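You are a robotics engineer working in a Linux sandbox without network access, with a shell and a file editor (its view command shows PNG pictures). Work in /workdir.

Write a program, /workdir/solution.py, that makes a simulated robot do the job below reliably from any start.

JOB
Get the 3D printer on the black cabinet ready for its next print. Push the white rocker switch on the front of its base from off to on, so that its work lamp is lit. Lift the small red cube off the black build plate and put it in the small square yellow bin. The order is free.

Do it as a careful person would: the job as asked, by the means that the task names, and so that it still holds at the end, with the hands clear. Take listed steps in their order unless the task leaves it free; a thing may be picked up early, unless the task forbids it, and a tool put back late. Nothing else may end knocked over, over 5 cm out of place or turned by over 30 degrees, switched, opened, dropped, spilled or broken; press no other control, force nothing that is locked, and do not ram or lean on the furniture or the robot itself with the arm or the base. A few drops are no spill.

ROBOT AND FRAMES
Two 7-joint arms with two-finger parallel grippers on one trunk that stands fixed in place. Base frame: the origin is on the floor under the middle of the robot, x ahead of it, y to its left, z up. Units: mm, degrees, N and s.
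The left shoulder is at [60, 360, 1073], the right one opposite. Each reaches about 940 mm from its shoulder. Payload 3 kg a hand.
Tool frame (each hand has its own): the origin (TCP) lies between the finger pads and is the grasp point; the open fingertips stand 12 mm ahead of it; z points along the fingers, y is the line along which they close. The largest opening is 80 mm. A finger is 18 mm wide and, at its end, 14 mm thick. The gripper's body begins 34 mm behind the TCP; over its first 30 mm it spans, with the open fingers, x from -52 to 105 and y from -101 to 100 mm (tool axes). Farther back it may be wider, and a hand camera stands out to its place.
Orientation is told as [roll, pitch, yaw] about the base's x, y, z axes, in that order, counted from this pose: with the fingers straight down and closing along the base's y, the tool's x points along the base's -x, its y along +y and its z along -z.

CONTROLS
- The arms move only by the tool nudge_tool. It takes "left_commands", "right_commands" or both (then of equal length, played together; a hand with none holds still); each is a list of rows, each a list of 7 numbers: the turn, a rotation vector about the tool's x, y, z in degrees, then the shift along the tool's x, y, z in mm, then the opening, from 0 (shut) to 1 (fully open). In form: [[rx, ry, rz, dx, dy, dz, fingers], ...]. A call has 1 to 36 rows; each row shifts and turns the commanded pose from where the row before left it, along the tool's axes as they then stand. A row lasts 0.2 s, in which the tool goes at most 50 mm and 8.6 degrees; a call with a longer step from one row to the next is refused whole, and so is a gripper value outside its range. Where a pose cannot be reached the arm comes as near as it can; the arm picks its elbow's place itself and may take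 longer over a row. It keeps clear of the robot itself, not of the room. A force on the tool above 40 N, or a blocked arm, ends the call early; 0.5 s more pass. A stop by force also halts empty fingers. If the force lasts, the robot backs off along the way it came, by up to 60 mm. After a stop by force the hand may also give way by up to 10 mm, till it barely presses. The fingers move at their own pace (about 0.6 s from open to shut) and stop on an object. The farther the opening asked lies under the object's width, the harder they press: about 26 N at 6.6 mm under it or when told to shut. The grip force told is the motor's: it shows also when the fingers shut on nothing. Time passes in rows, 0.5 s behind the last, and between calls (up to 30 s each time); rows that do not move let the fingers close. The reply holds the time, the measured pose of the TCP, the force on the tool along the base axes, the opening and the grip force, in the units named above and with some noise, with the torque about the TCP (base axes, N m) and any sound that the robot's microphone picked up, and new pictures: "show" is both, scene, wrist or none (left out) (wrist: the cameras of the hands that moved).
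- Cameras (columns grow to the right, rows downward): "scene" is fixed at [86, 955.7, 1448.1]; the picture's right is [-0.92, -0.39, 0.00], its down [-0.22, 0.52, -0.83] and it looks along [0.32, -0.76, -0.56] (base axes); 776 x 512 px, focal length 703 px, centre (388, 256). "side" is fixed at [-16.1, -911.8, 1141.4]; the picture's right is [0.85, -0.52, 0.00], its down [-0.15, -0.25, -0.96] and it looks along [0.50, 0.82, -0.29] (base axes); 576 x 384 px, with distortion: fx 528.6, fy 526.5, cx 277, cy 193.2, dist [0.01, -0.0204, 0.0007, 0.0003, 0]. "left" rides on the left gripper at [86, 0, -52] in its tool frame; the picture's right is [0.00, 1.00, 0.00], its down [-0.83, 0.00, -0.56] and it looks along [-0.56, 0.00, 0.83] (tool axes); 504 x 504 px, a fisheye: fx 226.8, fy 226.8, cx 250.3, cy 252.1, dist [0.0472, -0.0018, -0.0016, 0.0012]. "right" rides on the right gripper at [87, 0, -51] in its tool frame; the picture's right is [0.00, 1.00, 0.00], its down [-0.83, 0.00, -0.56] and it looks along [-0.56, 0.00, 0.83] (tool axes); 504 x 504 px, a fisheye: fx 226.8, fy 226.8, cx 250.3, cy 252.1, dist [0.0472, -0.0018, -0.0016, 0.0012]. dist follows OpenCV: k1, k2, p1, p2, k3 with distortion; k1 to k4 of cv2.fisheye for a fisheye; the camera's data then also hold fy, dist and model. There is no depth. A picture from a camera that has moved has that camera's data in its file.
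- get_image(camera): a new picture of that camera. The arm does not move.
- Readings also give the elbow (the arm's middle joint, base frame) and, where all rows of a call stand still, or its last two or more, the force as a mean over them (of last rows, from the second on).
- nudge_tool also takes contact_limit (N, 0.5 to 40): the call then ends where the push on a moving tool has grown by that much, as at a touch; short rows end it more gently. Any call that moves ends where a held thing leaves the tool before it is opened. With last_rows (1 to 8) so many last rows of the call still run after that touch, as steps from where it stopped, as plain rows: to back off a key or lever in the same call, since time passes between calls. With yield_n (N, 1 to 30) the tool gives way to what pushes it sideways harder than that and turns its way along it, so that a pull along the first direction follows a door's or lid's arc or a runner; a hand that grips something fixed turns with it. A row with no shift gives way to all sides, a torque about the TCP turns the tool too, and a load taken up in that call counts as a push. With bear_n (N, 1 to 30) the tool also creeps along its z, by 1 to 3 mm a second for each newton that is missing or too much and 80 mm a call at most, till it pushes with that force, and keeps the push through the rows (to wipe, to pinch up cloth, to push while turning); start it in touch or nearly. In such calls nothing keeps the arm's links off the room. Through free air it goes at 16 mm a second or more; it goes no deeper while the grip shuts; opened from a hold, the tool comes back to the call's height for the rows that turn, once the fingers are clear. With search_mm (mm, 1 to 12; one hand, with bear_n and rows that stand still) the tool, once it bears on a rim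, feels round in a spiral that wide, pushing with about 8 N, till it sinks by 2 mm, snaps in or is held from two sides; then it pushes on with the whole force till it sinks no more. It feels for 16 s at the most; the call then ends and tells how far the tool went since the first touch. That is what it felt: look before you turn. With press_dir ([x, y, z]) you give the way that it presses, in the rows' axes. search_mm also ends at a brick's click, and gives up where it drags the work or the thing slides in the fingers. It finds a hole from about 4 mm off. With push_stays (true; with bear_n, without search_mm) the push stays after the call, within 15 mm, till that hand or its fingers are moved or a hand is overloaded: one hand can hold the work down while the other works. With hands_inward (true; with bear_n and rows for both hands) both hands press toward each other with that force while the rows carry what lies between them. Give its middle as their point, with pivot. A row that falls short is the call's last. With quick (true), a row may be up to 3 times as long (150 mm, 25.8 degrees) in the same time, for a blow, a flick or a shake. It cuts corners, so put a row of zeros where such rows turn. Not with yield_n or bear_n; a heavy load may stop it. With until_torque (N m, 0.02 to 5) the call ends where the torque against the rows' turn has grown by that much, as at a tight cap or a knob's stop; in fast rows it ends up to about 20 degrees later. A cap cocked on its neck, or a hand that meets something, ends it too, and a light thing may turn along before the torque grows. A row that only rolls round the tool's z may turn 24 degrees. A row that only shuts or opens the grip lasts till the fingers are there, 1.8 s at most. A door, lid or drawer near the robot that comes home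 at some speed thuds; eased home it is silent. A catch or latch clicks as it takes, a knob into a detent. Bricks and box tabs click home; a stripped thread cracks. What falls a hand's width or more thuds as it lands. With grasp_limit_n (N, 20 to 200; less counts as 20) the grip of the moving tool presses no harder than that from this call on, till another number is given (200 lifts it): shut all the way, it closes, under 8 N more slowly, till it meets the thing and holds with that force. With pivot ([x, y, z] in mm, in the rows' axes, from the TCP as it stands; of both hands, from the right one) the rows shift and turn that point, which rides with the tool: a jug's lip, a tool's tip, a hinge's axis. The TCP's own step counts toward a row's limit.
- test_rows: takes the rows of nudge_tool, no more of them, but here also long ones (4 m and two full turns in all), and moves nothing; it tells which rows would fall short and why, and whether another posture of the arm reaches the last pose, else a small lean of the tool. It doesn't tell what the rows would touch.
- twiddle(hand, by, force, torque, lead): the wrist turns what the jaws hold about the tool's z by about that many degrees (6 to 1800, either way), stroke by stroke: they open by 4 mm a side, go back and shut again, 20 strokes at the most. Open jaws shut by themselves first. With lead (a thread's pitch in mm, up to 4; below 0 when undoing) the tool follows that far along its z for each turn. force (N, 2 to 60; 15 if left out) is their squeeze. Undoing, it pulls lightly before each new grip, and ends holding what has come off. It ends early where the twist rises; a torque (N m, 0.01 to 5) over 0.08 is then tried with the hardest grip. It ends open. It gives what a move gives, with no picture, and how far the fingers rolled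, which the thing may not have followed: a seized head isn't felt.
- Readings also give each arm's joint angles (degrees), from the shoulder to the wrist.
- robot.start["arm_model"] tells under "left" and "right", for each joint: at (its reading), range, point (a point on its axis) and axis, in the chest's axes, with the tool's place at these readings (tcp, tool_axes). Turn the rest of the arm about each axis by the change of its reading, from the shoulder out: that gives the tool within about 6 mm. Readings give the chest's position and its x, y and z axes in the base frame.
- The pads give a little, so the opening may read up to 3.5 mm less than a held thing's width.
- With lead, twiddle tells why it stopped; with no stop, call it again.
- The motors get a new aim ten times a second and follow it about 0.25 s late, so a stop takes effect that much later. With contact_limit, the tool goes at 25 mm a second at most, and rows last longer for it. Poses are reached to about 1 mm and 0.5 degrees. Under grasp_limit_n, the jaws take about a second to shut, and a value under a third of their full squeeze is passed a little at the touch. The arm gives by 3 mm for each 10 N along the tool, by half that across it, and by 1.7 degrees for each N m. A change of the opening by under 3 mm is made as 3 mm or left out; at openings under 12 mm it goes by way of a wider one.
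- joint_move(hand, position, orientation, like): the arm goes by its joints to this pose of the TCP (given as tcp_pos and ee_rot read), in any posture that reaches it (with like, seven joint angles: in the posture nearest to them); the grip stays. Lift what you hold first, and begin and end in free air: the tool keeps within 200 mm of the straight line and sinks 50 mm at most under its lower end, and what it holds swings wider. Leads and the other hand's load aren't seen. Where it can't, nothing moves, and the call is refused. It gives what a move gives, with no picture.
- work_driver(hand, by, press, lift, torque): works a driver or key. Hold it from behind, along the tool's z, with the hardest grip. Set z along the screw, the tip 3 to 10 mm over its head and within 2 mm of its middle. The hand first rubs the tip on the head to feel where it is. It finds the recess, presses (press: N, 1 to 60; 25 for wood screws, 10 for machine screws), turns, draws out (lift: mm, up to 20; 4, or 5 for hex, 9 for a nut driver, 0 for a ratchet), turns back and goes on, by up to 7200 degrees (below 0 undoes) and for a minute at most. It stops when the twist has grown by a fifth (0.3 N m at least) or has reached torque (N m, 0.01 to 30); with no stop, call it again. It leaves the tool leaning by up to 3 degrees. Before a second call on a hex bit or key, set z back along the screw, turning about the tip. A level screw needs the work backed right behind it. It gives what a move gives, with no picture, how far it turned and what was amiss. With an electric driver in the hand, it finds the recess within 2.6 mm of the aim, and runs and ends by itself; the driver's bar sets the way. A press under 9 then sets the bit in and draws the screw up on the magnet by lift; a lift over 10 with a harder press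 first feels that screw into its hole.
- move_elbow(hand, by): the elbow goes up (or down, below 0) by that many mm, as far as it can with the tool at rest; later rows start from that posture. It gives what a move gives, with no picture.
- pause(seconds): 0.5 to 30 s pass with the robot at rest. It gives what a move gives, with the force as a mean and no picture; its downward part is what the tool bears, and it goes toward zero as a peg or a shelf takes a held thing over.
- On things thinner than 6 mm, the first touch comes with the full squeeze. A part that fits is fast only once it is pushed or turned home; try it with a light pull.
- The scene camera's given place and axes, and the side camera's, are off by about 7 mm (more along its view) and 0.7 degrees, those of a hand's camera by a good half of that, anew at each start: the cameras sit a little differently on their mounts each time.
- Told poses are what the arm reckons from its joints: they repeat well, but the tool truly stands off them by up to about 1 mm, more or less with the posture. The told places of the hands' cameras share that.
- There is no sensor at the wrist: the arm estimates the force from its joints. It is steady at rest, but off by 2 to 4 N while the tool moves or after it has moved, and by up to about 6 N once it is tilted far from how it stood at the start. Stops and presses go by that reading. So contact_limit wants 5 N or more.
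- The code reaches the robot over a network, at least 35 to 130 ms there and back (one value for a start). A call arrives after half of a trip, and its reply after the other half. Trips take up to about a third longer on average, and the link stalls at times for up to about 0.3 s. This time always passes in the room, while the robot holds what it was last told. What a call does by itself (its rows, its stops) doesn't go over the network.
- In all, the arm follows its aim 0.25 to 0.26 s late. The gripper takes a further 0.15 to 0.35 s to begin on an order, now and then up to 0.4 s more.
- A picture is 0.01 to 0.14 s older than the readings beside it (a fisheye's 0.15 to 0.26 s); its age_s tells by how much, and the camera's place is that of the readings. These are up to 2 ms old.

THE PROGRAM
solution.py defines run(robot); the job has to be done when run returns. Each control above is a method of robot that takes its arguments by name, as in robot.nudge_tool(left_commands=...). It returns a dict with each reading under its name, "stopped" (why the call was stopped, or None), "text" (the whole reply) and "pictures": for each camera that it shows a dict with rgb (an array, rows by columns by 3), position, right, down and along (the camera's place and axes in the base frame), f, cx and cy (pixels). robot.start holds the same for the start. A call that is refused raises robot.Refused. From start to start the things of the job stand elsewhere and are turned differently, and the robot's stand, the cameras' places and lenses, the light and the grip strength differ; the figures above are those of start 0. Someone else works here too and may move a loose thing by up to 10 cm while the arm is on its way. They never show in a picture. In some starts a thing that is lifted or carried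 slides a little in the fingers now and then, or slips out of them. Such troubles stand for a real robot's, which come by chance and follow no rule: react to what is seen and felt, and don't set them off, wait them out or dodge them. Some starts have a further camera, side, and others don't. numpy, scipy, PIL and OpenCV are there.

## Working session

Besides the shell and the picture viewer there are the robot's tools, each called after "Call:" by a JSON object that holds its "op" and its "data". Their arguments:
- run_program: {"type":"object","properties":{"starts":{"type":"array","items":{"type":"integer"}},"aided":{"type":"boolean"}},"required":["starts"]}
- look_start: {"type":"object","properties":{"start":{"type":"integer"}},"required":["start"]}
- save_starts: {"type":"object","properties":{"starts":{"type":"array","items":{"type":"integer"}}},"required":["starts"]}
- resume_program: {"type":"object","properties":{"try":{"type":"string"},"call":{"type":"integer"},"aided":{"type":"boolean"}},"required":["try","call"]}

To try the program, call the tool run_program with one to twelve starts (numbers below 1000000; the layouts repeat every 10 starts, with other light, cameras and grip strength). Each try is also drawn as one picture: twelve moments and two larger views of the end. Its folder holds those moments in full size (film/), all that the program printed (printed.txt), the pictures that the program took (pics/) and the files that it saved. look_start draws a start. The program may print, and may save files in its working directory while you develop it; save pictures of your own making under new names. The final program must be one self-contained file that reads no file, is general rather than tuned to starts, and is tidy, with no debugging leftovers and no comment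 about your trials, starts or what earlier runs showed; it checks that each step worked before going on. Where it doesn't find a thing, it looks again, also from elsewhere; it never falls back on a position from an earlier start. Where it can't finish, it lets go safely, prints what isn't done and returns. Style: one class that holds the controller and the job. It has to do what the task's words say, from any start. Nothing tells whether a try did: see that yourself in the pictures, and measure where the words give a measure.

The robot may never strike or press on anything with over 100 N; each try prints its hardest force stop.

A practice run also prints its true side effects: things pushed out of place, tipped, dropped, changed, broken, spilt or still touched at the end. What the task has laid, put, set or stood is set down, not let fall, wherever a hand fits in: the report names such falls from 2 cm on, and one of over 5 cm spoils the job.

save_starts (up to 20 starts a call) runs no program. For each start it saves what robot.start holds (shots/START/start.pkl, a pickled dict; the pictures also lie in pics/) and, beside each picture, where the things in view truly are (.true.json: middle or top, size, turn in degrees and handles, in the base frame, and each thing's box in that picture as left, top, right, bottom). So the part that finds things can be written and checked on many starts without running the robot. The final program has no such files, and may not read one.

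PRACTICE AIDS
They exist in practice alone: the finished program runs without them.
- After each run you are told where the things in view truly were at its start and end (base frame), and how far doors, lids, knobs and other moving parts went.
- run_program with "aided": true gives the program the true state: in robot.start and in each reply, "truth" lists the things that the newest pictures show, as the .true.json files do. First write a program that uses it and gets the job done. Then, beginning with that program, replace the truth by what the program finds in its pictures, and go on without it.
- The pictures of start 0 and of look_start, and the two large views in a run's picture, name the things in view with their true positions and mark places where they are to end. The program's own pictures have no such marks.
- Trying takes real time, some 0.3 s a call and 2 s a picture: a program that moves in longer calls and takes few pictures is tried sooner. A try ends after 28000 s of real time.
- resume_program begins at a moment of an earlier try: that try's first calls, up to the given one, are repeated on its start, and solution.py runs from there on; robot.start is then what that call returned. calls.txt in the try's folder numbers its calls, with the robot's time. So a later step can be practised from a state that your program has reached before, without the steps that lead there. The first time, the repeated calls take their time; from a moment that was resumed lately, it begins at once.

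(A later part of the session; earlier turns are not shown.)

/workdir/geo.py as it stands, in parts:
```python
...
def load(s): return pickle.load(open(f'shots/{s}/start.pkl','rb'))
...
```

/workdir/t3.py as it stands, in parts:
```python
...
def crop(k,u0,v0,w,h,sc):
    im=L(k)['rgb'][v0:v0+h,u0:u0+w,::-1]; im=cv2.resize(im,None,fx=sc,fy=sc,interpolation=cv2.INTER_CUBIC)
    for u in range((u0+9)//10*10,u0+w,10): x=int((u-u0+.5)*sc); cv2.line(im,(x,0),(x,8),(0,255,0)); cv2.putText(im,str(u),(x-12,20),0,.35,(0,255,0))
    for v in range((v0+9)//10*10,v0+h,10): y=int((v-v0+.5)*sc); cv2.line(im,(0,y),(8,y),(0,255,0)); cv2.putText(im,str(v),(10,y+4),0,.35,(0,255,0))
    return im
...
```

Call:
{"op": "resume_program", "data": {"try": "037_start101", "call": 127, "aided": true}}

```text
start 101: the program ran to its end; ended at 179 s after 15 calls; force stops 0; side effects: none; picture: runs/038_start101/film.png
truly, at the start (base frame, mm): three-d printer light switch middle [575.0, -100.0, 651.0], turned to -12.0 degrees (shut -12.0, open 12.0); test cube middle [763.0, 30.0, 747.0], turned -90.0 degrees; printed bin middle [584.0, 305.0, 620.0], turned -18.0 degrees; filament feed tube middle [744.0, -252.0, 1018.0]; filament dryer dry button middle [721.0, -347.0, 812.0], slid to -0.0 (shut 0.0, open 3.0); print head middle [716.0, -120.0, 831.0], slid to -0.0 (shut -14.0, open 280.0); filament spool middle [885.0, -362.0, 879.0], turned -172.0 degrees; print head cable middle [727.0, 75.0, 905.0]; filament dryer heat dial middle [716.0, -507.0, 812.0], turned to 0.0 degrees (shut 0.0, open 120.0); three-d printer file button middle [596.0, -224.0, 665.0], slid to -0.0 (shut 0.0, open 3.0); three-d printer print button middle [596.0, -186.0, 665.0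], slid to -0.0 (shut 0.0, open 3.0); filament spool middle [885.0, -442.0, 879.0], turned -172.0 degrees; three-d printer purge button middle [578.0, -224.0, 649.0], slid to -0.0 (shut 0.0, open 3.0); filament dryer lid middle [883.0, -482.0, 940.0], turned to -0.0 degrees (shut 0.0, open 95.0); three-d printer heat button middle [578.0, -186.0, 649.0], slid to -0.0 (shut 0.0, open 3.0); soldering mat middle [455.0, -508.0, 763.0], turned -89.0 degrees
truly, at the end (base frame, mm): three-d printer light switch middle [577.0, -100.0, 651.0], turned to 12.0 degrees (shut -12.0, open 12.0); test cube middle [586.0, 304.0, 616.0], turned -148.0 degrees; printed bin middle [585.0, 305.0, 620.0], turned -18.0 degrees; print head cable middle [727.0, 75.0, 905.0]; printer gantry middle [787.0, 108.0, 814.0], slid to -0.0 (shut -16.0, open 240.0); print head middle [716.0, -120.0, 831.0], slid to -0.0 (shut -14.0, open 280.0); three-d printer belt knob middle [491.0, 34.0, 672.0], turned to 135.0 degrees (shut 0.0, open 270.0); build plate middle [842.0, 31.0, 733.0], turned -90.0 degrees; print bed middle [857.0, 31.0, 725.0], slid to 0.0 (shut 0.0, open 270.0); soldering mat middle [455.0, -508.0, 763.0], turned -89.0 degrees; three-d printer power switch middle [650.0, 236.0, 646.0], turned to 12.0 degrees (shut -12.0, open 12.0); tape scrap middle [511.0, 11.0, 600.0], turned -65.0 degrees; three-d printer print button middle [596.0, -186.0, 665.0], slid to -0.0 (shut 0.0, open 3.0); three-d printer heat button middle [578.0, -186.0, 649.0], slid to -0.0 (shut 0.0, open 3.0); filament feed tube middle [744.0, -252.0, 1018.0]; three-d printer file button middle [596.0, -224.0, 665.0], slid to -0.0 (shut 0.0, open 3.0)
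truly, parts that move: three-d printer light switch turns from -12 (shut) to 12 (open) degrees: -12 at the start, -12 to 12 on the way, 12 at the end; filament dryer dry button slides from 0 (shut) to 3 (open) mm: -0 at the start, -0 to -0 on the way, -0 at the end; print head slides from -14 (shut) to 280 (open) mm: -0 at the start, -0 to -0 on the way, -0 at the end; filament dryer heat dial turns from 0 (shut) to 120 (open) degrees: 0 at the start, 0 to 0 on the way, 0 at the end; three-d printer file button slides from 0 (shut) to 3 (open) mm: -0 at the start, -0 to -0 on the way, -0 at the end; three-d printer print button slides from 0 (shut) to 3 (open) mm: -0 at the start, -0 to -0 on the way, -0 at the end; three-d printer purge button slides from 0 (shut) to 3 (open) mm: -0 at the start, -0 to -0 on the way, -0 at the end; filament dryer lid turns from 0 (shut) to 95 (open) degrees: -0 at the start, -0 to -0 on the way, -0 at the end
True 0
```

```bash
cd /workdir && cp job.py solution.py && cp job.py job_039.py && md5sum solution.py && tail -5 solution.py
```

```text
43984a3b869fb94071c1a3fa1e496011  solution.py
        print("Not done: " + "; ".join(missing) + "." if missing else "Done.")


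def run(robot):
    PrinterJob(robot).run()
```

Call:
{"op": "run_program", "data": {"starts": [110,111,112,113,114,115,116,117,118,119]}}

```text
start 110: the program ran to its end; ended at 133 s after 105 calls; force stops 0; side effects: none; picture: runs/039_start110/film.png
truly, at the start (base frame, mm): three-d printer light switch middle [575.0, -150.0, 651.0], turned to -12.0 degrees (shut -12.0, open 12.0); test cube middle [763.0, -20.0, 747.0], turned -90.0 degrees; printed bin middle [523.0, 334.0, 620.0], turned 85.0 degrees; print head middle [716.0, -170.0, 831.0], slid to -0.0 (shut -14.0, open 280.0); filament feed tube middle [744.0, -302.0, 1018.0]; print head cable middle [727.0, 25.0, 905.0]; three-d printer print button middle [596.0, -236.0, 665.0], slid to -0.0 (shut 0.0, open 3.0); filament dryer dry button middle [721.0, -397.0, 812.0], slid to -0.0 (shut 0.0, open 3.0); printer gantry middle [787.0, 58.0, 814.0], slid to -0.0 (shut -16.0, open 240.0); three-d printer file button middle [596.0, -274.0, 665.0], slid to -0.0 (shut 0.0, open 3.0); three-d printer heat button middle [578.0, -236.0, 649.0], slid to -0.0 (shut 0.0, open 3.0); three-d printer belt knob middle [491.0, -16.0, 672.0], turned to 135.0 degrees (shut 0.0, open 270.0); three-d printer purge button middle [578.0, -274.0, 649.0], slid to -0.0 (shut 0.0, open 3.0); three-d printer power switch middle [650.0, 186.0, 646.0], turned to 12.0 degrees (shut -12.0, open 12.0); black camera lead middle [734.0, 269.0, 642.0]; orange camera lead middle [733.0, 267.0, 634.0]
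truly, at the end (base frame, mm): three-d printer light switch middle [577.0, -150.0, 651.0], turned to 12.0 degrees (shut -12.0, open 12.0); test cube middle [522.0, 334.0, 616.0], turned -139.0 degrees; printed bin middle [523.0, 334.0, 620.0], turned 85.0 degrees; soldering mat middle [455.0, -558.0, 763.0], turned -89.0 degrees; filament feed tube middle [744.0, -302.0, 1018.0]; magnetic hook middle [327.0, -430.0, 651.0], turned -90.0 degrees; filament dryer dry button middle [721.0, -397.0, 812.0], slid to -0.0 (shut 0.0, open 3.0); magnetic hook middle [363.0, -386.0, 621.0], turned 180.0 degrees; print head middle [716.0, -170.0, 831.0], slid to -0.0 (shut -14.0, open 280.0); three-d printer file button middle [596.0, -274.0, 665.0], slid to -0.0 (shut 0.0, open 3.0); three-d printer purge button middle [578.0, -274.0, 649.0], slid to -0.0 (shut 0.0, open 3.0); three-d printer print button middle [596.0, -236.0, 665.0], slid to -0.0 (shut 0.0, open 3.0); masking tape roll middle [533.0, -350.0, 620.0], turned 60.0 degrees; three-d printer heat button middle [578.0, -236.0, 649.0], slid to -0.0 (shut 0.0, open 3.0); magnetic hook middle [327.0, -418.0, 596.0], turned -90.0 degrees; filament dryer heat dial middle [716.0, -557.0, 812.0], turned to 0.0 degrees (shut 0.0, open 120.0)
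truly, parts that move: three-d printer light switch turns from -12 (shut) to 12 (open) degrees: -12 at the start, -12 to 12 on the way, 12 at the end; print head slides from -14 (shut) to 280 (open) mm: -0 at the start, -0 to -0 on the way, -0 at the end; three-d printer print button slides from 0 (shut) to 3 (open) mm: -0 at the start, -0 to -0 on the way, -0 at the end; filament dryer dry button slides from 0 (shut) to 3 (open) mm: -0 at the start, -0 to -0 on the way, -0 at the end; printer gantry slides from -16 (shut) to 240 (open) mm: -0 at the start, -0 to -0 on the way, -0 at the end; three-d printer file button slides from 0 (shut) to 3 (open) mm: -0 at the start, -0 to -0 on the way, -0 at the end; three-d printer heat button slides from 0 (shut) to 3 (open) mm: -0 at the start, -0 to -0 on the way, -0 at the end; three-d printer belt knob turns from 0 (shut) to 270 (open) degrees: 135 at the start, 135 to 135 on the way, 135 at the end
Done.

start 111: the program ran to its end; ended at 132 s after 103 calls; force stops 0; side effects: none; picture: runs/039_start111/film.png
truly, at the start (base frame, mm): three-d printer light switch middle [575.0, -100.0, 651.0], turned to -12.0 degrees (shut -12.0, open 12.0); test cube middle [763.0, 30.0, 747.0], turned -90.0 degrees; printed bin middle [584.0, 305.0, 620.0], turned -18.0 degrees; filament feed tube middle [744.0, -252.0, 1018.0]; print head middle [716.0, -120.0, 831.0], slid to -0.0 (shut -14.0, open 280.0); print head cable middle [727.0, 75.0, 905.0]; filament dryer dry button middle [721.0, -347.0, 812.0], slid to -0.0 (shut 0.0, open 3.0); three-d printer power switch middle [650.0, 236.0, 646.0], turned to 12.0 degrees (shut -12.0, open 12.0); three-d printer belt knob middle [491.0,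 34.0, 672.0], turned to 135.0 degrees (shut 0.0, open 270.0); three-d printer print button middle [596.0, -186.0, 665.0], slid to -0.0 (shut 0.0, open 3.0); three-d printer file button middle [596.0, -224.0, 665.0], slid to -0.0 (shut 0.0, open 3.0); printer gantry middle [787.0, 108.0, 814.0], slid to -0.0 (shut -16.0, open 240.0); three-d printer heat button middle [578.0, -186.0, 649.0], slid to -0.0 (shut 0.0, open 3.0); three-d printer purge button middle [578.0, -224.0, 649.0], slid to -0.0 (shut 0.0, open 3.0); filament spool middle [885.0, -362.0, 879.0], turned -172.0 degrees; black camera lead middle [734.0, 319.0, 642.0]
truly, at the end (base frame, mm): three-d printer light switch middle [577.0, -100.0, 651.0], turned to 12.0 degrees (shut -12.0, open 12.0); test cube middle [584.0, 306.0, 616.0], turned -150.0 degrees; printed bin middle [585.0, 305.0, 620.0], turned -18.0 degrees; soldering mat middle [455.0, -508.0, 763.0], turned -89.0 degrees; filament feed tube middle [744.0, -252.0, 1018.0]; filament dryer dry button middle [721.0, -347.0, 812.0], slid to -0.0 (shut 0.0, open 3.0); magnetic hook middle [363.0, -336.0, 621.0], turned 180.0 degrees; three-d printer file button middle [596.0, -224.0, 665.0], slid to -0.0 (shut 0.0, open 3.0); masking tape roll middle [533.0, -300.0, 620.0], turned 60.0 degrees; three-d printer purge button middle [578.0, -224.0, 649.0], slid to -0.0 (shut 0.0, open 3.0); filament dryer heat dial middle [716.0, -507.0, 812.0], turned to 0.0 degrees (shut 0.0, open 120.0); magnetic hook middle [327.0, -368.0, 596.0], turned -90.0 degrees; three-d printer print button middle [596.0, -186.0, 665.0], slid to -0.0 (shut 0.0, open 3.0); print head middle [716.0, -120.0, 831.0], slid to -0.0 (shut -14.0, open 280.0); three-d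 printer heat button middle [578.0, -186.0, 649.0], slid to -0.0 (shut 0.0, open 3.0); print head cable middle [727.0, 75.0, 905.0]
truly, parts that move: three-d printer light switch turns from -12 (shut) to 12 (open) degrees: -12 at the start, -12 to 12 on the way, 12 at the end; print head slides from -14 (shut) to 280 (open) mm: -0 at the start, -0 to -0 on the way, -0 at the end; filament dryer dry button slides from 0 (shut) to 3 (open) mm: -0 at the start, -0 to -0 on the way, -0 at the end; three-d printer power switch turns from -12 (shut) to 12 (open) degrees: 12 at the start, 12 to 12 on the way, 12 at the end; three-d printer belt knob turns from 0 (shut) to 270 (open) degrees: 135 at the start, 135 to 135 on the way, 135 at the end; three-d printer print button slides from 0 (shut) to 3 (open) mm: -0 at the start, -0 to -0 on the way, -0 at the end; three-d printer file button slides from 0 (shut) to 3 (open) mm: -0 at the start, -0 to -0 on the way, -0 at the end; printer gantry slides from -16 (shut) to 240 (open) mm: -0 at the start, -0 to -0 on the way, -0 at the end
Done.

start 112: the program ran to its end; ended at 143 s after 105 calls; force stops 0; side effects: none; picture: runs/039_start112/film.png
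truly, at the start (base frame, mm): three-d printer light switch middle [575.0, -100.0, 651.0], turned to -12.0 degrees (shut -12.0, open 12.0); test cube middle [763.0, 30.0, 747.0], turned -90.0 degrees; printed bin middle [578.0, 340.0, 620.0], turned -114.0 degrees; print head cable middle [727.0, 75.0, 905.0]; print head middle [716.0, -120.0, 831.0], slid to -0.0 (shut -14.0, open 280.0); printer gantry middle [787.0, 108.0, 814.0], slid to -0.0 (shut -16.0, open 240.0); filament feed tube middle [744.0, -252.0, 1018.0]; three-d printer print button middle [596.0, -186.0, 665.0], slid to -0.0 (shut 0.0, open 3.0); three-d printer file button middle [596.0, -224.0, 665.0], slid to -0.0 (shut 0.0, open 3.0); filament dryer dry button middle [721.0, -347.0, 812.0], slid to -0.0 (shut 0.0, open 3.0); three-d printer heat button middle [578.0, -186.0, 649.0], slid to -0.0 (shut 0.0, open 3.0); three-d printer purge button middle [578.0, -224.0, 649.0], slid to -0.0 (shut 0.0, open 3.0); three-d printer power switch middle [650.0, 236.0, 646.0], turned to 12.0 degrees (shut -12.0, open 12.0); black camera lead middle [734.0, 319.0, 642.0]; masking tape roll middle [533.0, -300.0, 620.0], turned 60.0 degrees; orange camera lead middle [733.0, 317.0, 634.0]
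truly, at the end (base frame, mm): three-d printer light switch middle [577.0, -100.0, 651.0], turned to 12.0 degrees (shut -12.0, open 12.0); test cube middle [580.0, 342.0, 616.0], turned -160.0 degrees; printed bin middle [578.0, 340.0, 620.0], turned -114.0 degrees; soldering mat middle [455.0, -508.0, 763.0], turned -89.0 degrees; filament feed tube middle [744.0, -252.0, 1018.0]; magnetic hook middle [327.0, -380.0, 651.0], turned -90.0 degrees; filament dryer dry button middle [721.0, -347.0, 812.0], slid to -0.0 (shut 0.0, open 3.0); magnetic hook middle [363.0, -336.0, 621.0], turned -180.0 degrees; three-d printer file button middle [596.0, -224.0, 665.0], slid to -0.0 (shut 0.0, open 3.0); masking tape roll middle [533.0, -300.0, 620.0], turned 60.0 degrees; three-d printer purge button middle [578.0, -224.0, 649.0], slid to -0.0 (shut 0.0, open 3.0); filament dryer heat dial middle [716.0, -507.0, 812.0], turned to 0.0 degrees (shut 0.0, open 120.0); magnetic hook middle [327.0, -368.0, 596.0], turned -90.0 degrees; three-d printer print button middle [596.0, -186.0, 665.0], slid to -0.0 (shut 0.0, open 3.0); print head middle [716.0, -120.0, 831.0], slid to -0.0 (shut -14.0, open 280.0); three-d printer heat button middle [578.0, -186.0, 649.0], slid to -0.0 (shut 0.0, open 3.0)
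truly, parts that move: three-d printer light switch turns from -12 (shut) to 12 (open) degrees: -12 at the start, -12 to 12 on the way, 12 at the end; print head slides from -14 (shut) to 280 (open) mm: -0 at the start, -0 to -0 on the way, -0 at the end; printer gantry slides from -16 (shut) to 240 (open) mm: -0 at the start, -0 to -0 on the way, -0 at the end; three-d printer print button slides from 0 (shut) to 3 (open) mm: -0 at the start, -0 to -0 on the way, -0 at the end; three-d printer file button slides from 0 (shut) to 3 (open) mm: -0 at the start, -0 to -0 on the way, -0 at the end; filament dryer dry button slides from 0 (shut) to 3 (open) mm: -0 at the start, -0 to -0 on the way, -0 at the end; three-d printer heat button slides from 0 (shut) to 3 (open) mm: -0 at the start, -0 to -0 on the way, -0 at the end; three-d printer purge button slides from 0 (shut) to 3 (open) mm: -0 at the start, -0 to -0 on the way, -0 at the end
Done.

start 113: the program ran to its end; ended at 185 s after 145 calls; force stops 0; side effects: none; picture: runs/039_start113/film.png
truly, at the start (base frame, mm): three-d printer light switch middle [575.0, -200.0, 651.0], turned to -12.0 degrees (shut -12.0, open 12.0); test cube middle [763.0, -70.0, 747.0], turned -90.0 degrees; printed bin middle [520.0, 284.0, 620.0], turned -6.0 degrees; print head middle [716.0, -220.0, 831.0], slid to -0.0 (shut -14.0, open 280.0); filament feed tube middle [744.0, -352.0, 1018.0]; print head cable middle [727.0, -25.0, 905.0]; filament dryer dry button middle [721.0, -447.0, 812.0], slid to -0.0 (shut 0.0, open 3.0); three-d printer print button middle [596.0, -286.0, 665.0], slid to -0.0 (shut 0.0, open 3.0); printer gantry middle [787.0, 8.0, 814.0], slid to -0.0 (shut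 -16.0, open 240.0); three-d printer file button middle [596.0, -324.0, 665.0], slid to -0.0 (shut 0.0, open 3.0); three-d printer heat button middle [578.0, -286.0, 649.0], slid to -0.0 (shut 0.0, open 3.0); three-d printer purge button middle [578.0, -324.0, 649.0], slid to -0.0 (shut 0.0, open 3.0); three-d printer power switch middle [650.0, 136.0, 646.0], turned to 12.0 degrees (shut -12.0, open 12.0); black camera lead middle [734.0, 219.0, 642.0]; orange camera lead middle [733.0, 217.0, 634.0]; masking tape roll middle [533.0, -400.0, 620.0], turned 60.0 degrees
truly, at the end (base frame, mm): three-d printer light switch middle [577.0, -200.0, 651.0], turned to 11.8 degrees (shut -12.0, open 12.0); test cube middle [520.0, 286.0, 616.0], turned -141.0 degrees; printed bin middle [521.0, 284.0, 620.0], turned -6.0 degrees; filament feed tube middle [744.0, -352.0, 1018.0]; soldering mat middle [455.0, -608.0, 763.0], turned -89.0 degrees; print head middle [716.0, -220.0, 831.0], slid to -0.0 (shut -14.0, open 280.0); magnetic hook middle [327.0, -480.0, 651.0], turned -90.0 degrees; three-d printer file button middle [596.0, -324.0, 665.0], slid to -0.0 (shut 0.0, open 3.0); filament dryer dry button middle [721.0, -447.0, 812.0], slid to -0.0 (shut 0.0, open 3.0); three-d printer print button middle [596.0, -286.0, 665.0], slid to -0.0 (shut 0.0, open 3.0); three-d printer purge button middle [578.0, -324.0, 649.0], slid to -0.0 (shut 0.0, open 3.0); magnetic hook middle [363.0, -436.0, 621.0], turned -180.0 degrees; three-d printer heat button middle [578.0, -286.0, 649.0], slid to -0.0 (shut 0.0, open 3.0); masking tape roll middle [533.0, -400.0, 620.0], turned 60.0 degrees; tape scrap middle [476.0, -237.0, 600.0], turned -15.0 degrees; magnetic hook middle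 [327.0, -468.0, 596.0], turned -90.0 degrees
truly, parts that move: three-d printer light switch turns from -12 (shut) to 12 (open) degrees: -12 at the start, -12 to 11.8 on the way, 11.8 at the end; print head slides from -14 (shut) to 280 (open) mm: -0 at the start, -0 to -0 on the way, -0 at the end; filament dryer dry button slides from 0 (shut) to 3 (open) mm: -0 at the start, -0 to -0 on the way, -0 at the end; three-d printer print button slides from 0 (shut) to 3 (open) mm: -0 at the start, -0 to -0 on the way, -0 at the end; printer gantry slides from -16 (shut) to 240 (open) mm: -0 at the start, -0 to -0 on the way, -0 at the end; three-d printer file button slides from 0 (shut) to 3 (open) mm: -0 at the start, -0 to -0 on the way, -0 at the end; three-d printer heat button slides from 0 (shut) to 3 (open) mm: -0 at the start, -0 to -0 on the way, -0 at the end; three-d printer purge button slides from 0 (shut) to 3 (open) mm: -0 at the start, -0 to -0 on the way, -0 at the end
move_cube: the left hand was stopped in row 8 (left hand): the held thing left the tool; the commanded pose is now the measured one
Done.

start 114: the program ran to its end; ended at 140 s after 111 calls; force stops 0; side effects: none; picture: runs/039_start114/film.png
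truly, at the start (base frame, mm): three-d printer light switch middle [575.0, -200.0, 651.0], turned to -12.0 degrees (shut -12.0, open 12.0); test cube middle [763.0, -70.0, 747.0], turned -90.0 degrees; printed bin middle [606.0, 263.0, 620.0], turned -10.0 degrees; filament feed tube middle [744.0, -352.0, 1018.0]; print head cable middle [727.0, -25.0, 905.0]; print head middle [716.0, -220.0, 831.0], slid to -0.0 (shut -14.0, open 280.0); printer gantry middle [787.0, 8.0, 814.0], slid to -0.0 (shut -16.0, open 240.0); filament dryer dry button middle [721.0, -447.0, 812.0], slid to -0.0 (shut 0.0, open 3.0); three-d printer print button middle [596.0, -286.0, 665.0], slid to -0.0 (shut 0.0, open 3.0); three-d printer file button middle [596.0, -324.0, 665.0], slid to -0.0 (shut 0.0, open 3.0); three-d printer heat button middle [578.0, -286.0, 649.0], slid to -0.0 (shut 0.0, open 3.0); three-d printer purge button middle [578.0, -324.0, 649.0], slid to -0.0 (shut 0.0, open 3.0); three-d printer belt knob middle [491.0, -66.0, 672.0], turned to 135.0 degrees (shut 0.0, open 270.0); three-d printer power switch middle [650.0, 136.0, 646.0], turned to 12.0 degrees (shut -12.0, open 12.0); black camera lead middle [734.0, 219.0, 642.0]; orange camera lead middle [733.0, 217.0, 634.0]
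truly, at the end (base frame, mm): three-d printer light switch middle [577.0, -200.0, 651.0], turned to 12.0 degrees (shut -12.0, open 12.0); test cube middle [608.0, 262.0, 616.0], turned -150.0 degrees; printed bin middle [606.0, 263.0, 620.0], turned -10.0 degrees; filament feed tube middle [744.0, -352.0, 1018.0]; soldering mat middle [455.0, -608.0, 763.0], turned -89.0 degrees; print head middle [716.0, -220.0, 831.0], slid to -0.0 (shut -14.0, open 280.0); three-d printer file button middle [596.0, -324.0, 665.0], slid to -0.0 (shut 0.0, open 3.0); filament dryer dry button middle [721.0, -447.0, 812.0], slid to -0.0 (shut 0.0, open 3.0); three-d printer print button middle [596.0, -286.0, 665.0], slid to -0.0 (shut 0.0, open 3.0); three-d printer purge button middle [578.0, -324.0, 649.0], slid to -0.0 (shut 0.0, open 3.0); three-d printer heat button middle [578.0, -286.0, 649.0], slid to -0.0 (shut 0.0, open 3.0); masking tape roll middle [533.0, -400.0, 620.0], turned 60.0 degrees; tape scrap middle [476.0, -237.0, 600.0], turned -15.0 degrees; three-d printer belt knob middle [491.0, -66.0, 672.0], turned to 135.0 degrees (shut 0.0, open 270.0)
truly, parts that move: three-d printer light switch turns from -12 (shut) to 12 (open) degrees: -12 at the start, -12 to 12 on the way, 12 at the end; print head slides from -14 (shut) to 280 (open) mm: -0 at the start, -0 to -0 on the way, -0 at the end; printer gantry slides from -16 (shut) to 240 (open) mm: -0 at the start, -0 to -0 on the way, -0 at the end; filament dryer dry button slides from 0 (shut) to 3 (open) mm: -0 at the start, -0 to -0 on the way, -0 at the end; three-d printer print button slides from 0 (shut) to 3 (open) mm: -0 at the start, -0 to -0 on the way, -0 at the end; three-d printer file button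 slides from 0 (shut) to 3 (open) mm: -0 at the start, -0 to -0 on the way, -0 at the end; three-d printer heat button slides from 0 (shut) to 3 (open) mm: -0 at the start, -0 to -0 on the way, -0 at the end; three-d printer purge button slides from 0 (shut) to 3 (open) mm: -0 at the start, -0 to -0 on the way, -0 at the end
Done.

start 115: the program ran to its end; ended at 135 s after 102 calls; force stops 0; side effects: none; picture: runs/039_start115/film.png
truly, at the start (base frame, mm): three-d printer light switch middle [575.0, -150.0, 651.0], turned to -12.0 degrees (shut -12.0, open 12.0); test cube middle [763.0, -20.0, 747.0], turned -90.0 degrees; printed bin middle [622.0, 322.0, 620.0], turned 95.0 degrees; filament feed tube middle [744.0, -302.0, 1018.0]; print head middle [716.0, -170.0, 831.0], slid to -0.0 (shut -14.0, open 280.0); print head cable middle [727.0, 25.0, 905.0]; filament dryer dry button middle [721.0, -397.0, 812.0], slid to -0.0 (shut 0.0, open 3.0); three-d printer file button middle [596.0, -274.0, 665.0], slid to -0.0 (shut 0.0, open 3.0); printer gantry middle [787.0, 58.0, 814.0], slid to -0.0 (shut -16.0, open 240.0); three-d printer print button middle [596.0, -236.0, 665.0], slid to -0.0 (shut 0.0, open 3.0); three-d printer purge button middle [578.0, -274.0, 649.0], slid to -0.0 (shut 0.0, open 3.0); three-d printer heat button middle [578.0, -236.0, 649.0], slid to -0.0 (shut 0.0, open 3.0); soldering mat middle [455.0, -558.0, 763.0], turned -89.0 degrees; masking tape roll middle [533.0, -350.0, 620.0], turned 60.0 degrees; filament dryer heat dial middle [716.0, -557.0, 812.0], turned to 0.0 degrees (shut 0.0, open 120.0); tape scrap middle [476.0, -187.0, 600.0], turned -15.0 degrees
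truly, at the end (base frame, mm): three-d printer light switch middle [577.0, -150.0, 651.0], turned to 12.0 degrees (shut -12.0, open 12.0); test cube middle [627.0, 322.0, 616.0], turned -132.0 degrees; printed bin middle [623.0, 322.0, 620.0], turned 95.0 degrees; soldering mat middle [455.0, -558.0, 763.0], turned -89.0 degrees; filament feed tube middle [744.0, -302.0, 1018.0]; magnetic hook middle [327.0, -430.0, 651.0], turned -90.0 degrees; filament dryer dry button middle [721.0, -397.0, 812.0], slid to -0.0 (shut 0.0, open 3.0); magnetic hook middle [363.0, -386.0, 621.0], turned 180.0 degrees; print head middle [716.0, -170.0, 831.0], slid to -0.0 (shut -14.0, open 280.0); three-d printer file button middle [596.0, -274.0, 665.0], slid to -0.0 (shut 0.0, open 3.0); three-d printer purge button middle [578.0, -274.0, 649.0], slid to -0.0 (shut 0.0, open 3.0); three-d printer print button middle [596.0, -236.0, 665.0], slid to -0.0 (shut 0.0, open 3.0); masking tape roll middle [533.0, -350.0, 620.0], turned 60.0 degrees; three-d printer heat button middle [578.0, -236.0, 649.0], slid to -0.0 (shut 0.0, open 3.0); magnetic hook middle [327.0, -418.0, 596.0], turned -90.0 degrees; tape scrap middle [476.0, -187.0, 600.0], turned -15.0 degrees
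truly, parts that move: three-d printer light switch turns from -12 (shut) to 12 (open) degrees: -12 at the start, -12 to 12 on the way, 12 at the end; print head slides from -14 (shut) to 280 (open) mm: -0 at the start, -0 to -0 on the way, -0 at the end; filament dryer dry button slides from 0 (shut) to 3 (open) mm: -0 at the start, -0 to -0 on the way, -0 at the end; three-d printer file button slides from 0 (shut) to 3 (open) mm: -0 at the start, -0 to -0 on the way, -0 at the end; printer gantry slides from -16 (shut) to 240 (open) mm: -0 at the start, -0 to -0 on the way, -0 at the end; three-d printer print button slides from 0 (shut) to 3 (open) mm: -0 at the start, -0 to -0 on the way, -0 at the end; three-d printer purge button slides from 0 (shut) to 3 (open) mm: -0 at the start, -0 to -0 on the way, -0 at the end; three-d printer heat button slides from 0 (shut) to 3 (open) mm: -0 at the start, -0 to -0 on the way, -0 at the end
Done.

start 116: the program ran to its end; ended at 136 s after 102 calls; force stops 0; side effects: none; picture: runs/039_start116/film.png
truly, at the start (base frame, mm): three-d printer light switch middle [575.0, -200.0, 651.0], turned to -12.0 degrees (shut -12.0, open 12.0); test cube middle [763.0, -70.0, 747.0], turned -90.0 degrees; printed bin middle [605.0, 234.0, 620.0], turned 31.0 degrees; filament feed tube middle [744.0, -352.0, 1018.0]; print head middle [716.0, -220.0, 831.0], slid to -0.0 (shut -14.0, open 280.0); filament dryer dry button middle [721.0, -447.0, 812.0], slid to -0.0 (shut 0.0, open 3.0); print head cable middle [727.0, -25.0, 905.0]; filament spool middle [885.0, -462.0, 879.0], turned -172.0 degrees; printer gantry middle [787.0, 8.0, 814.0], slid to -0.0 (shut -16.0, open 240.0); three-d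 printer power switch middle [650.0, 136.0, 646.0], turned to 12.0 degrees (shut -12.0, open 12.0); three-d printer file button middle [596.0, -324.0, 665.0], slid to -0.0 (shut 0.0, open 3.0); three-d printer print button middle [596.0, -286.0, 665.0], slid to -0.0 (shut 0.0, open 3.0); filament dryer heat dial middle [716.0, -607.0, 812.0], turned to 0.0 degrees (shut 0.0, open 120.0); three-d printer purge button middle [578.0, -324.0, 649.0], slid to -0.0 (shut 0.0, open 3.0); three-d printer heat button middle [578.0, -286.0, 649.0], slid to -0.0 (shut 0.0, open 3.0); filament spool middle [885.0, -542.0, 879.0], turned -172.0 degrees
truly, at the end (base frame, mm): three-d printer light switch middle [577.0, -200.0, 651.0], turned to 12.0 degrees (shut -12.0, open 12.0); test cube middle [609.0, 235.0, 616.0], turned -110.0 degrees; printed bin middle [606.0, 234.0, 620.0], turned 31.0 degrees; filament feed tube middle [744.0, -352.0, 1018.0]; soldering mat middle [455.0, -608.0, 763.0], turned -89.0 degrees; print head middle [716.0, -220.0, 831.0], slid to -0.0 (shut -14.0, open 280.0); three-d printer file button middle [596.0, -324.0, 665.0], slid to -0.0 (shut 0.0, open 3.0); filament dryer dry button middle [721.0, -447.0, 812.0], slid to -0.0 (shut 0.0, open 3.0); three-d printer print button middle [596.0, -286.0, 665.0], slid to -0.0 (shut 0.0, open 3.0); three-d printer purge button middle [578.0, -324.0, 649.0], slid to -0.0 (shut 0.0, open 3.0); three-d printer heat button middle [578.0, -286.0, 649.0], slid to -0.0 (shut 0.0, open 3.0); magnetic hook middle [363.0, -436.0, 621.0], turned 180.0 degrees; masking tape roll middle [533.0, -400.0, 620.0], turned 60.0 degrees; tape scrap middle [476.0, -237.0, 600.0], turned -15.0 degrees; three-d printer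 belt knob middle [491.0, -66.0, 672.0], turned to 135.0 degrees (shut 0.0, open 270.0)
truly, parts that move: three-d printer light switch turns from -12 (shut) to 12 (open) degrees: -12 at the start, -12 to 12 on the way, 12 at the end; print head slides from -14 (shut) to 280 (open) mm: -0 at the start, -0 to -0 on the way, -0 at the end; filament dryer dry button slides from 0 (shut) to 3 (open) mm: -0 at the start, -0 to -0 on the way, -0 at the end; printer gantry slides from -16 (shut) to 240 (open) mm: -0 at the start, -0 to -0 on the way, -0 at the end; three-d printer power switch turns from -12 (shut) to 12 (open) degrees: 12 at the start, 12 to 12 on the way, 12 at the end; three-d printer file button slides from 0 (shut) to 3 (open) mm: -0 at the start, -0 to -0 on the way, -0 at the end; three-d printer print button slides from 0 (shut) to 3 (open) mm: -0 at the start, -0 to -0 on the way, -0 at the end; filament dryer heat dial turns from 0 (shut) to 120 (open) degrees: 0 at the start, 0 to 0 on the way, 0 at the end
Done.

start 117: the program ran to its end; ended at 133 s after 105 calls; force stops 0; side effects: none; picture: runs/039_start117/film.png
truly, at the start (base frame, mm): three-d printer light switch middle [575.0, -200.0, 651.0], turned to -12.0 degrees (shut -12.0, open 12.0); test cube middle [763.0, -70.0, 747.0], turned -90.0 degrees; printed bin middle [532.0, 250.0, 620.0], turned -143.0 degrees; print head cable middle [727.0, -25.0, 905.0]; print head middle [716.0, -220.0, 831.0], slid to -0.0 (shut -14.0, open 280.0); filament feed tube middle [744.0, -352.0, 1018.0]; printer gantry middle [787.0, 8.0, 814.0], slid to -0.0 (shut -16.0, open 240.0); three-d printer belt knob middle [491.0, -66.0, 672.0], turned to 135.0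 degrees (shut 0.0, open 270.0); three-d printer print button middle [596.0, -286.0, 665.0], slid to -0.0 (shut 0.0, open 3.0); three-d printer heat button middle [578.0, -286.0, 649.0], slid to -0.0 (shut 0.0, open 3.0); three-d printer file button middle [596.0, -324.0, 665.0], slid to -0.0 (shut 0.0, open 3.0); three-d printer purge button middle [578.0, -324.0, 649.0], slid to -0.0 (shut 0.0, open 3.0); filament dryer dry button middle [721.0, -447.0, 812.0], slid to -0.0 (shut 0.0, open 3.0); tape scrap middle [476.0, -237.0, 600.0], turned -15.0 degrees; three-d printer power switch middle [650.0, 136.0, 646.0], turned to 12.0 degrees (shut -12.0, open 12.0); tape scrap middle [511.0, -89.0, 600.0], turned -65.0 degrees
truly, at the end (base frame, mm): three-d printer light switch middle [577.0, -200.0, 651.0], turned to 12.0 degrees (shut -12.0, open 12.0); test cube middle [533.0, 251.0, 616.0], turned -99.0 degrees; printed bin middle [532.0, 250.0, 620.0], turned -143.0 degrees; filament feed tube middle [744.0, -352.0, 1018.0]; soldering mat middle [455.0, -608.0, 763.0], turned -89.0 degrees; print head middle [716.0, -220.0, 831.0], slid to -0.0 (shut -14.0, open 280.0); magnetic hook middle [327.0, -480.0, 651.0], turned -90.0 degrees; three-d printer file button middle [596.0, -324.0, 665.0], slid to -0.0 (shut 0.0, open 3.0); filament dryer dry button middle [721.0, -447.0, 812.0], slid to -0.0 (shut 0.0, open 3.0); three-d printer print button middle [596.0, -286.0, 665.0], slid to -0.0 (shut 0.0, open 3.0); three-d printer purge button middle [578.0, -324.0, 649.0], slid to -0.0 (shut 0.0, open 3.0); three-d printer heat button middle [578.0, -286.0, 649.0], slid to -0.0 (shut 0.0, open 3.0); magnetic hook middle [363.0, -436.0, 621.0], turned 180.0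 degrees; masking tape roll middle [533.0, -400.0, 620.0], turned 60.0 degrees; tape scrap middle [476.0, -237.0, 600.0], turned -15.0 degrees; magnetic hook middle [327.0, -468.0, 596.0], turned -90.0 degrees
truly, parts that move: three-d printer light switch turns from -12 (shut) to 12 (open) degrees: -12 at the start, -12 to 12 on the way, 12 at the end; print head slides from -14 (shut) to 280 (open) mm: -0 at the start, -0 to -0 on the way, -0 at the end; printer gantry slides from -16 (shut) to 240 (open) mm: -0 at the start, -0 to -0 on the way, -0 at the end; three-d printer belt knob turns from 0 (shut) to 270 (open) degrees: 135 at the start, 135 to 135 on the way, 135 at the end; three-d printer print button slides from 0 (shut) to 3 (open) mm: -0 at the start, -0 to -0 on the way, -0 at the end; three-d printer heat button slides from 0 (shut) to 3 (open) mm: -0 at the start, -0 to -0 on the way, -0 at the end; three-d printer file button slides from 0 (shut) to 3 (open) mm: -0 at the start, -0 to -0 on the way, -0 at the end; three-d printer purge button slides from 0 (shut) to 3 (open) mm: -0 at the start, -0 to -0 on the way, -0 at the end
Done.

start 118: the program ran to its end; ended at 145 s after 108 calls; force stops 0; side effects: none; picture: runs/039_start118/film.png
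truly, at the start (base frame, mm): three-d printer light switch middle [575.0, -150.0, 651.0], turned to -12.0 degrees (shut -12.0, open 12.0); test cube middle [763.0, -20.0, 747.0], turned -90.0 degrees; printed bin middle [540.0, 230.0, 620.0], turned -121.0 degrees; filament feed tube middle [744.0, -302.0, 1018.0]; print head middle [716.0, -170.0, 831.0], slid to -0.0 (shut -14.0, open 280.0); filament dryer dry button middle [721.0, -397.0, 812.0], slid to -0.0 (shut 0.0, open 3.0); print head cable middle [727.0, 25.0, 905.0]; three-d printer file button middle [596.0, -274.0, 665.0], slid to -0.0 (shut 0.0, open 3.0); three-d printer print button middle [596.0, -236.0, 665.0], slid to -0.0 (shut 0.0, open 3.0); filament spool middle [885.0, -412.0, 879.0], turned -172.0 degrees; three-d printer purge button middle [578.0, -274.0, 649.0], slid to -0.0 (shut 0.0, open 3.0); three-d printer heat button middle [578.0, -236.0, 649.0], slid to -0.0 (shut 0.0, open 3.0); filament dryer heat dial middle [716.0, -557.0, 812.0], turned to 0.0 degrees (shut 0.0, open 120.0); purge bin middle [725.0, -262.0, 660.0], turned -90.0 degrees; filament supply tube middle [897.0, -294.0, 753.0]; filament spool middle [885.0, -492.0, 879.0], turned -172.0 degrees
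truly, at the end (base frame, mm): three-d printer light switch middle [577.0, -150.0, 651.0], turned to 12.0 degrees (shut -12.0, open 12.0); test cube middle [539.0, 230.0, 616.0], turned -160.0 degrees; printed bin middle [540.0, 230.0, 620.0], turned -121.0 degrees; soldering mat middle [455.0, -558.0, 763.0], turned -89.0 degrees; filament feed tube middle [744.0, -302.0, 1018.0]; magnetic hook middle [327.0, -430.0, 651.0], turned -90.0 degrees; filament dryer dry button middle [721.0, -397.0, 812.0], slid to -0.0 (shut 0.0, open 3.0); magnetic hook middle [363.0, -386.0, 621.0], turned -180.0 degrees; print head middle [716.0, -170.0, 831.0], slid to -0.0 (shut -14.0, open 280.0); three-d printer file button middle [596.0, -274.0, 665.0], slid to -0.0 (shut 0.0, open 3.0); three-d printer purge button middle [578.0, -274.0, 649.0], slid to -0.0 (shut 0.0, open 3.0); three-d printer print button middle [596.0, -236.0, 665.0], slid to -0.0 (shut 0.0, open 3.0); masking tape roll middle [533.0, -350.0, 620.0], turned 60.0 degrees; three-d printer heat button middle [578.0, -236.0, 649.0], slid to -0.0 (shut 0.0, open 3.0); magnetic hook middle [327.0, -418.0, 596.0], turned -90.0 degrees; tape scrap middle [476.0, -187.0, 600.0], turned -15.0 degrees
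truly, parts that move: three-d printer light switch turns from -12 (shut) to 12 (open) degrees: -12 at the start, -12 to 12 on the way, 12 at the end; print head slides from -14 (shut) to 280 (open) mm: -0 at the start, -0 to -0 on the way, -0 at the end; filament dryer dry button slides from 0 (shut) to 3 (open) mm: -0 at the start, -0 to -0 on the way, -0 at the end; three-d printer file button slides from 0 (shut) to 3 (open) mm: -0 at the start, -0 to -0 on the way, -0 at the end; three-d printer print button slides from 0 (shut) to 3 (open) mm: -0 at the start, -0 to -0 on the way, -0 at the end; three-d printer purge button slides from 0 (shut) to 3 (open) mm: -0 at the start, -0 to -0 on the way, -0 at the end; three-d printer heat button slides from 0 (shut) to 3 (open) mm: -0 at the start, -0 to -0 on the way, -0 at the end; filament dryer heat dial turns from 0 (shut) to 120 (open) degrees: 0 at the start, 0 to 0 on the way, 0 at the end
Done.

start 119: the program ran to its end; ended at 136 s after 105 calls; force stops 0; side effects: none; picture: runs/039_start119/film.png
truly, at the start (base frame, mm): three-d printer light switch middle [575.0, -150.0, 651.0], turned to -12.0 degrees (shut -12.0, open 12.0); test cube middle [763.0, -20.0, 747.0], turned -90.0 degrees; printed bin middle [574.0, 256.0, 620.0], turned 94.0 degrees; filament feed tube middle [745.0, -301.0, 1018.0]; print head middle [716.0, -170.0, 831.0], slid to -0.0 (shut -14.0, open 280.0); filament dryer dry button middle [721.0, -397.0, 812.0], slid to -0.0 (shut 0.0, open 3.0); print head cable middle [727.0, 25.0, 905.0]; three-d printer print button middle [596.0, -236.0, 665.0], slid to -0.0 (shut 0.0, open 3.0); filament spool middle [885.0, -412.0, 879.0], turned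 -172.0 degrees; three-d printer file button middle [596.0, -274.0, 665.0], slid to -0.0 (shut 0.0, open 3.0); three-d printer heat button middle [578.0, -236.0, 649.0], slid to -0.0 (shut 0.0, open 3.0); three-d printer purge button middle [578.0, -274.0, 649.0], slid to -0.0 (shut 0.0, open 3.0); filament supply tube middle [896.0, -294.0, 753.0]; purge bin middle [725.0, -262.0, 660.0], turned -90.0 degrees; printer gantry middle [787.0, 58.0, 814.0], slid to -0.0 (shut -16.0, open 240.0); filament spool middle [885.0, -492.0, 879.0], turned -172.0 degrees
truly, at the end (base frame, mm): three-d printer light switch middle [577.0, -150.0, 651.0], turned to 12.0 degrees (shut -12.0, open 12.0); test cube middle [577.0, 254.0, 616.0], turned -120.0 degrees; printed bin middle [574.0, 256.0, 620.0], turned 94.0 degrees; soldering mat middle [455.0, -558.0, 763.0], turned -89.0 degrees; filament feed tube middle [744.0, -302.0, 1018.0]; magnetic hook middle [327.0, -430.0, 651.0], turned -90.0 degrees; filament dryer dry button middle [721.0, -397.0, 812.0], slid to -0.0 (shut 0.0, open 3.0); magnetic hook middle [363.0, -386.0, 621.0], turned 180.0 degrees; print head middle [716.0, -170.0, 831.0], slid to -0.0 (shut -14.0, open 280.0); three-d printer file button middle [596.0, -274.0, 665.0], slid to -0.0 (shut 0.0, open 3.0); three-d printer purge button middle [578.0, -274.0, 649.0], slid to -0.0 (shut 0.0, open 3.0); three-d printer print button middle [596.0, -236.0, 665.0], slid to -0.0 (shut 0.0, open 3.0); masking tape roll middle [533.0, -350.0, 620.0], turned 60.0 degrees; three-d printer heat button middle [578.0, -236.0, 649.0], slid to -0.0 (shut 0.0, open 3.0); magnetic hook middle [327.0, -418.0, 596.0], turned -90.0 degrees; tape scrap middle [476.0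, -187.0, 600.0], turned -15.0 degrees
truly, parts that move: three-d printer light switch turns from -12 (shut) to 12 (open) degrees: -12 at the start, -12 to 12 on the way, 12 at the end; print head slides from -14 (shut) to 280 (open) mm: -0 at the start, -0 to -0 on the way, -0 at the end; filament dryer dry button slides from 0 (shut) to 3 (open) mm: -0 at the start, -0 to -0 on the way, -0 at the end; three-d printer print button slides from 0 (shut) to 3 (open) mm: -0 at the start, -0 to -0 on the way, -0 at the end; three-d printer file button slides from 0 (shut) to 3 (open) mm: -0 at the start, -0 to -0 on the way, -0 at the end; three-d printer heat button slides from 0 (shut) to 3 (open) mm: -0 at the start, -0 to -0 on the way, -0 at the end; three-d printer purge button slides from 0 (shut) to 3 (open) mm: -0 at the start, -0 to -0 on the way, -0 at the end; printer gantry slides from -16 (shut) to 240 (open) mm: -0 at the start, -0 to -0 on the way, -0 at the end
Done.
```

```bash
cd /workdir && md5sum solution.py job.py runs/039_start113/solution.py && python - <<'E'
from PIL import Image
import glob,json
fs=sorted(glob.glob('runs/039_start113/pics/*_left.png'))
print([(f[-12:-9],[round(x) for x in json.load(open(f[:-4]+'.json'))['position']]) for f in fs][12:])
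pick=fs[15:21]
W=Image.new('RGB',(1260,840))
for i,f in enumerate(pick):
    W.paste(Image.open(f).crop((42,0,462,420)),((i%3)*420,(i//3)*420))
W.save('v2.png'); print([f[-12:-9] for f in pick])
E
```

```text
43984a3b869fb94071c1a3fa1e496011  solution.py
43984a3b869fb94071c1a3fa1e496011  job.py
43984a3b869fb94071c1a3fa1e496011  runs/039_start113/solution.py
[('069', [470, -50, 920]), ('072', [567, -9, 894]), ('076', [567, -70, 894]), ('079', [576, -66, 818]), ('085', [578, -66, 819]), ('089', [570, -2, 893]), ('092', [569, -64, 892]), ('095', [577, -112, 803]), ('100', [583, -111, 813]), ('107', [465, 350, 751]), ('110', [465, 351, 683]), ('112', [465, 350, 753]), ('115', [456, 345, 799]), ('119', [455, 265, 799]), ('122', [466, 349, 752]), ('125', [467, 350, 684]), ('127', [466, 350, 752]), ('130', [455, 343, 799]), ('134', [455, 265, 799]), ('137', [465, 349, 751]), ('140', [467, 349, 683]), ('144', [467, 350, 753]), ('145', [467, 350, 753]), ('149', [456, 344, 799]), ('152', [455, 266, 798]), ('155', [468, -50, 919]), ('166', [540, -49, 920])]
['079', '085', '089', '092', '095', '100']
```

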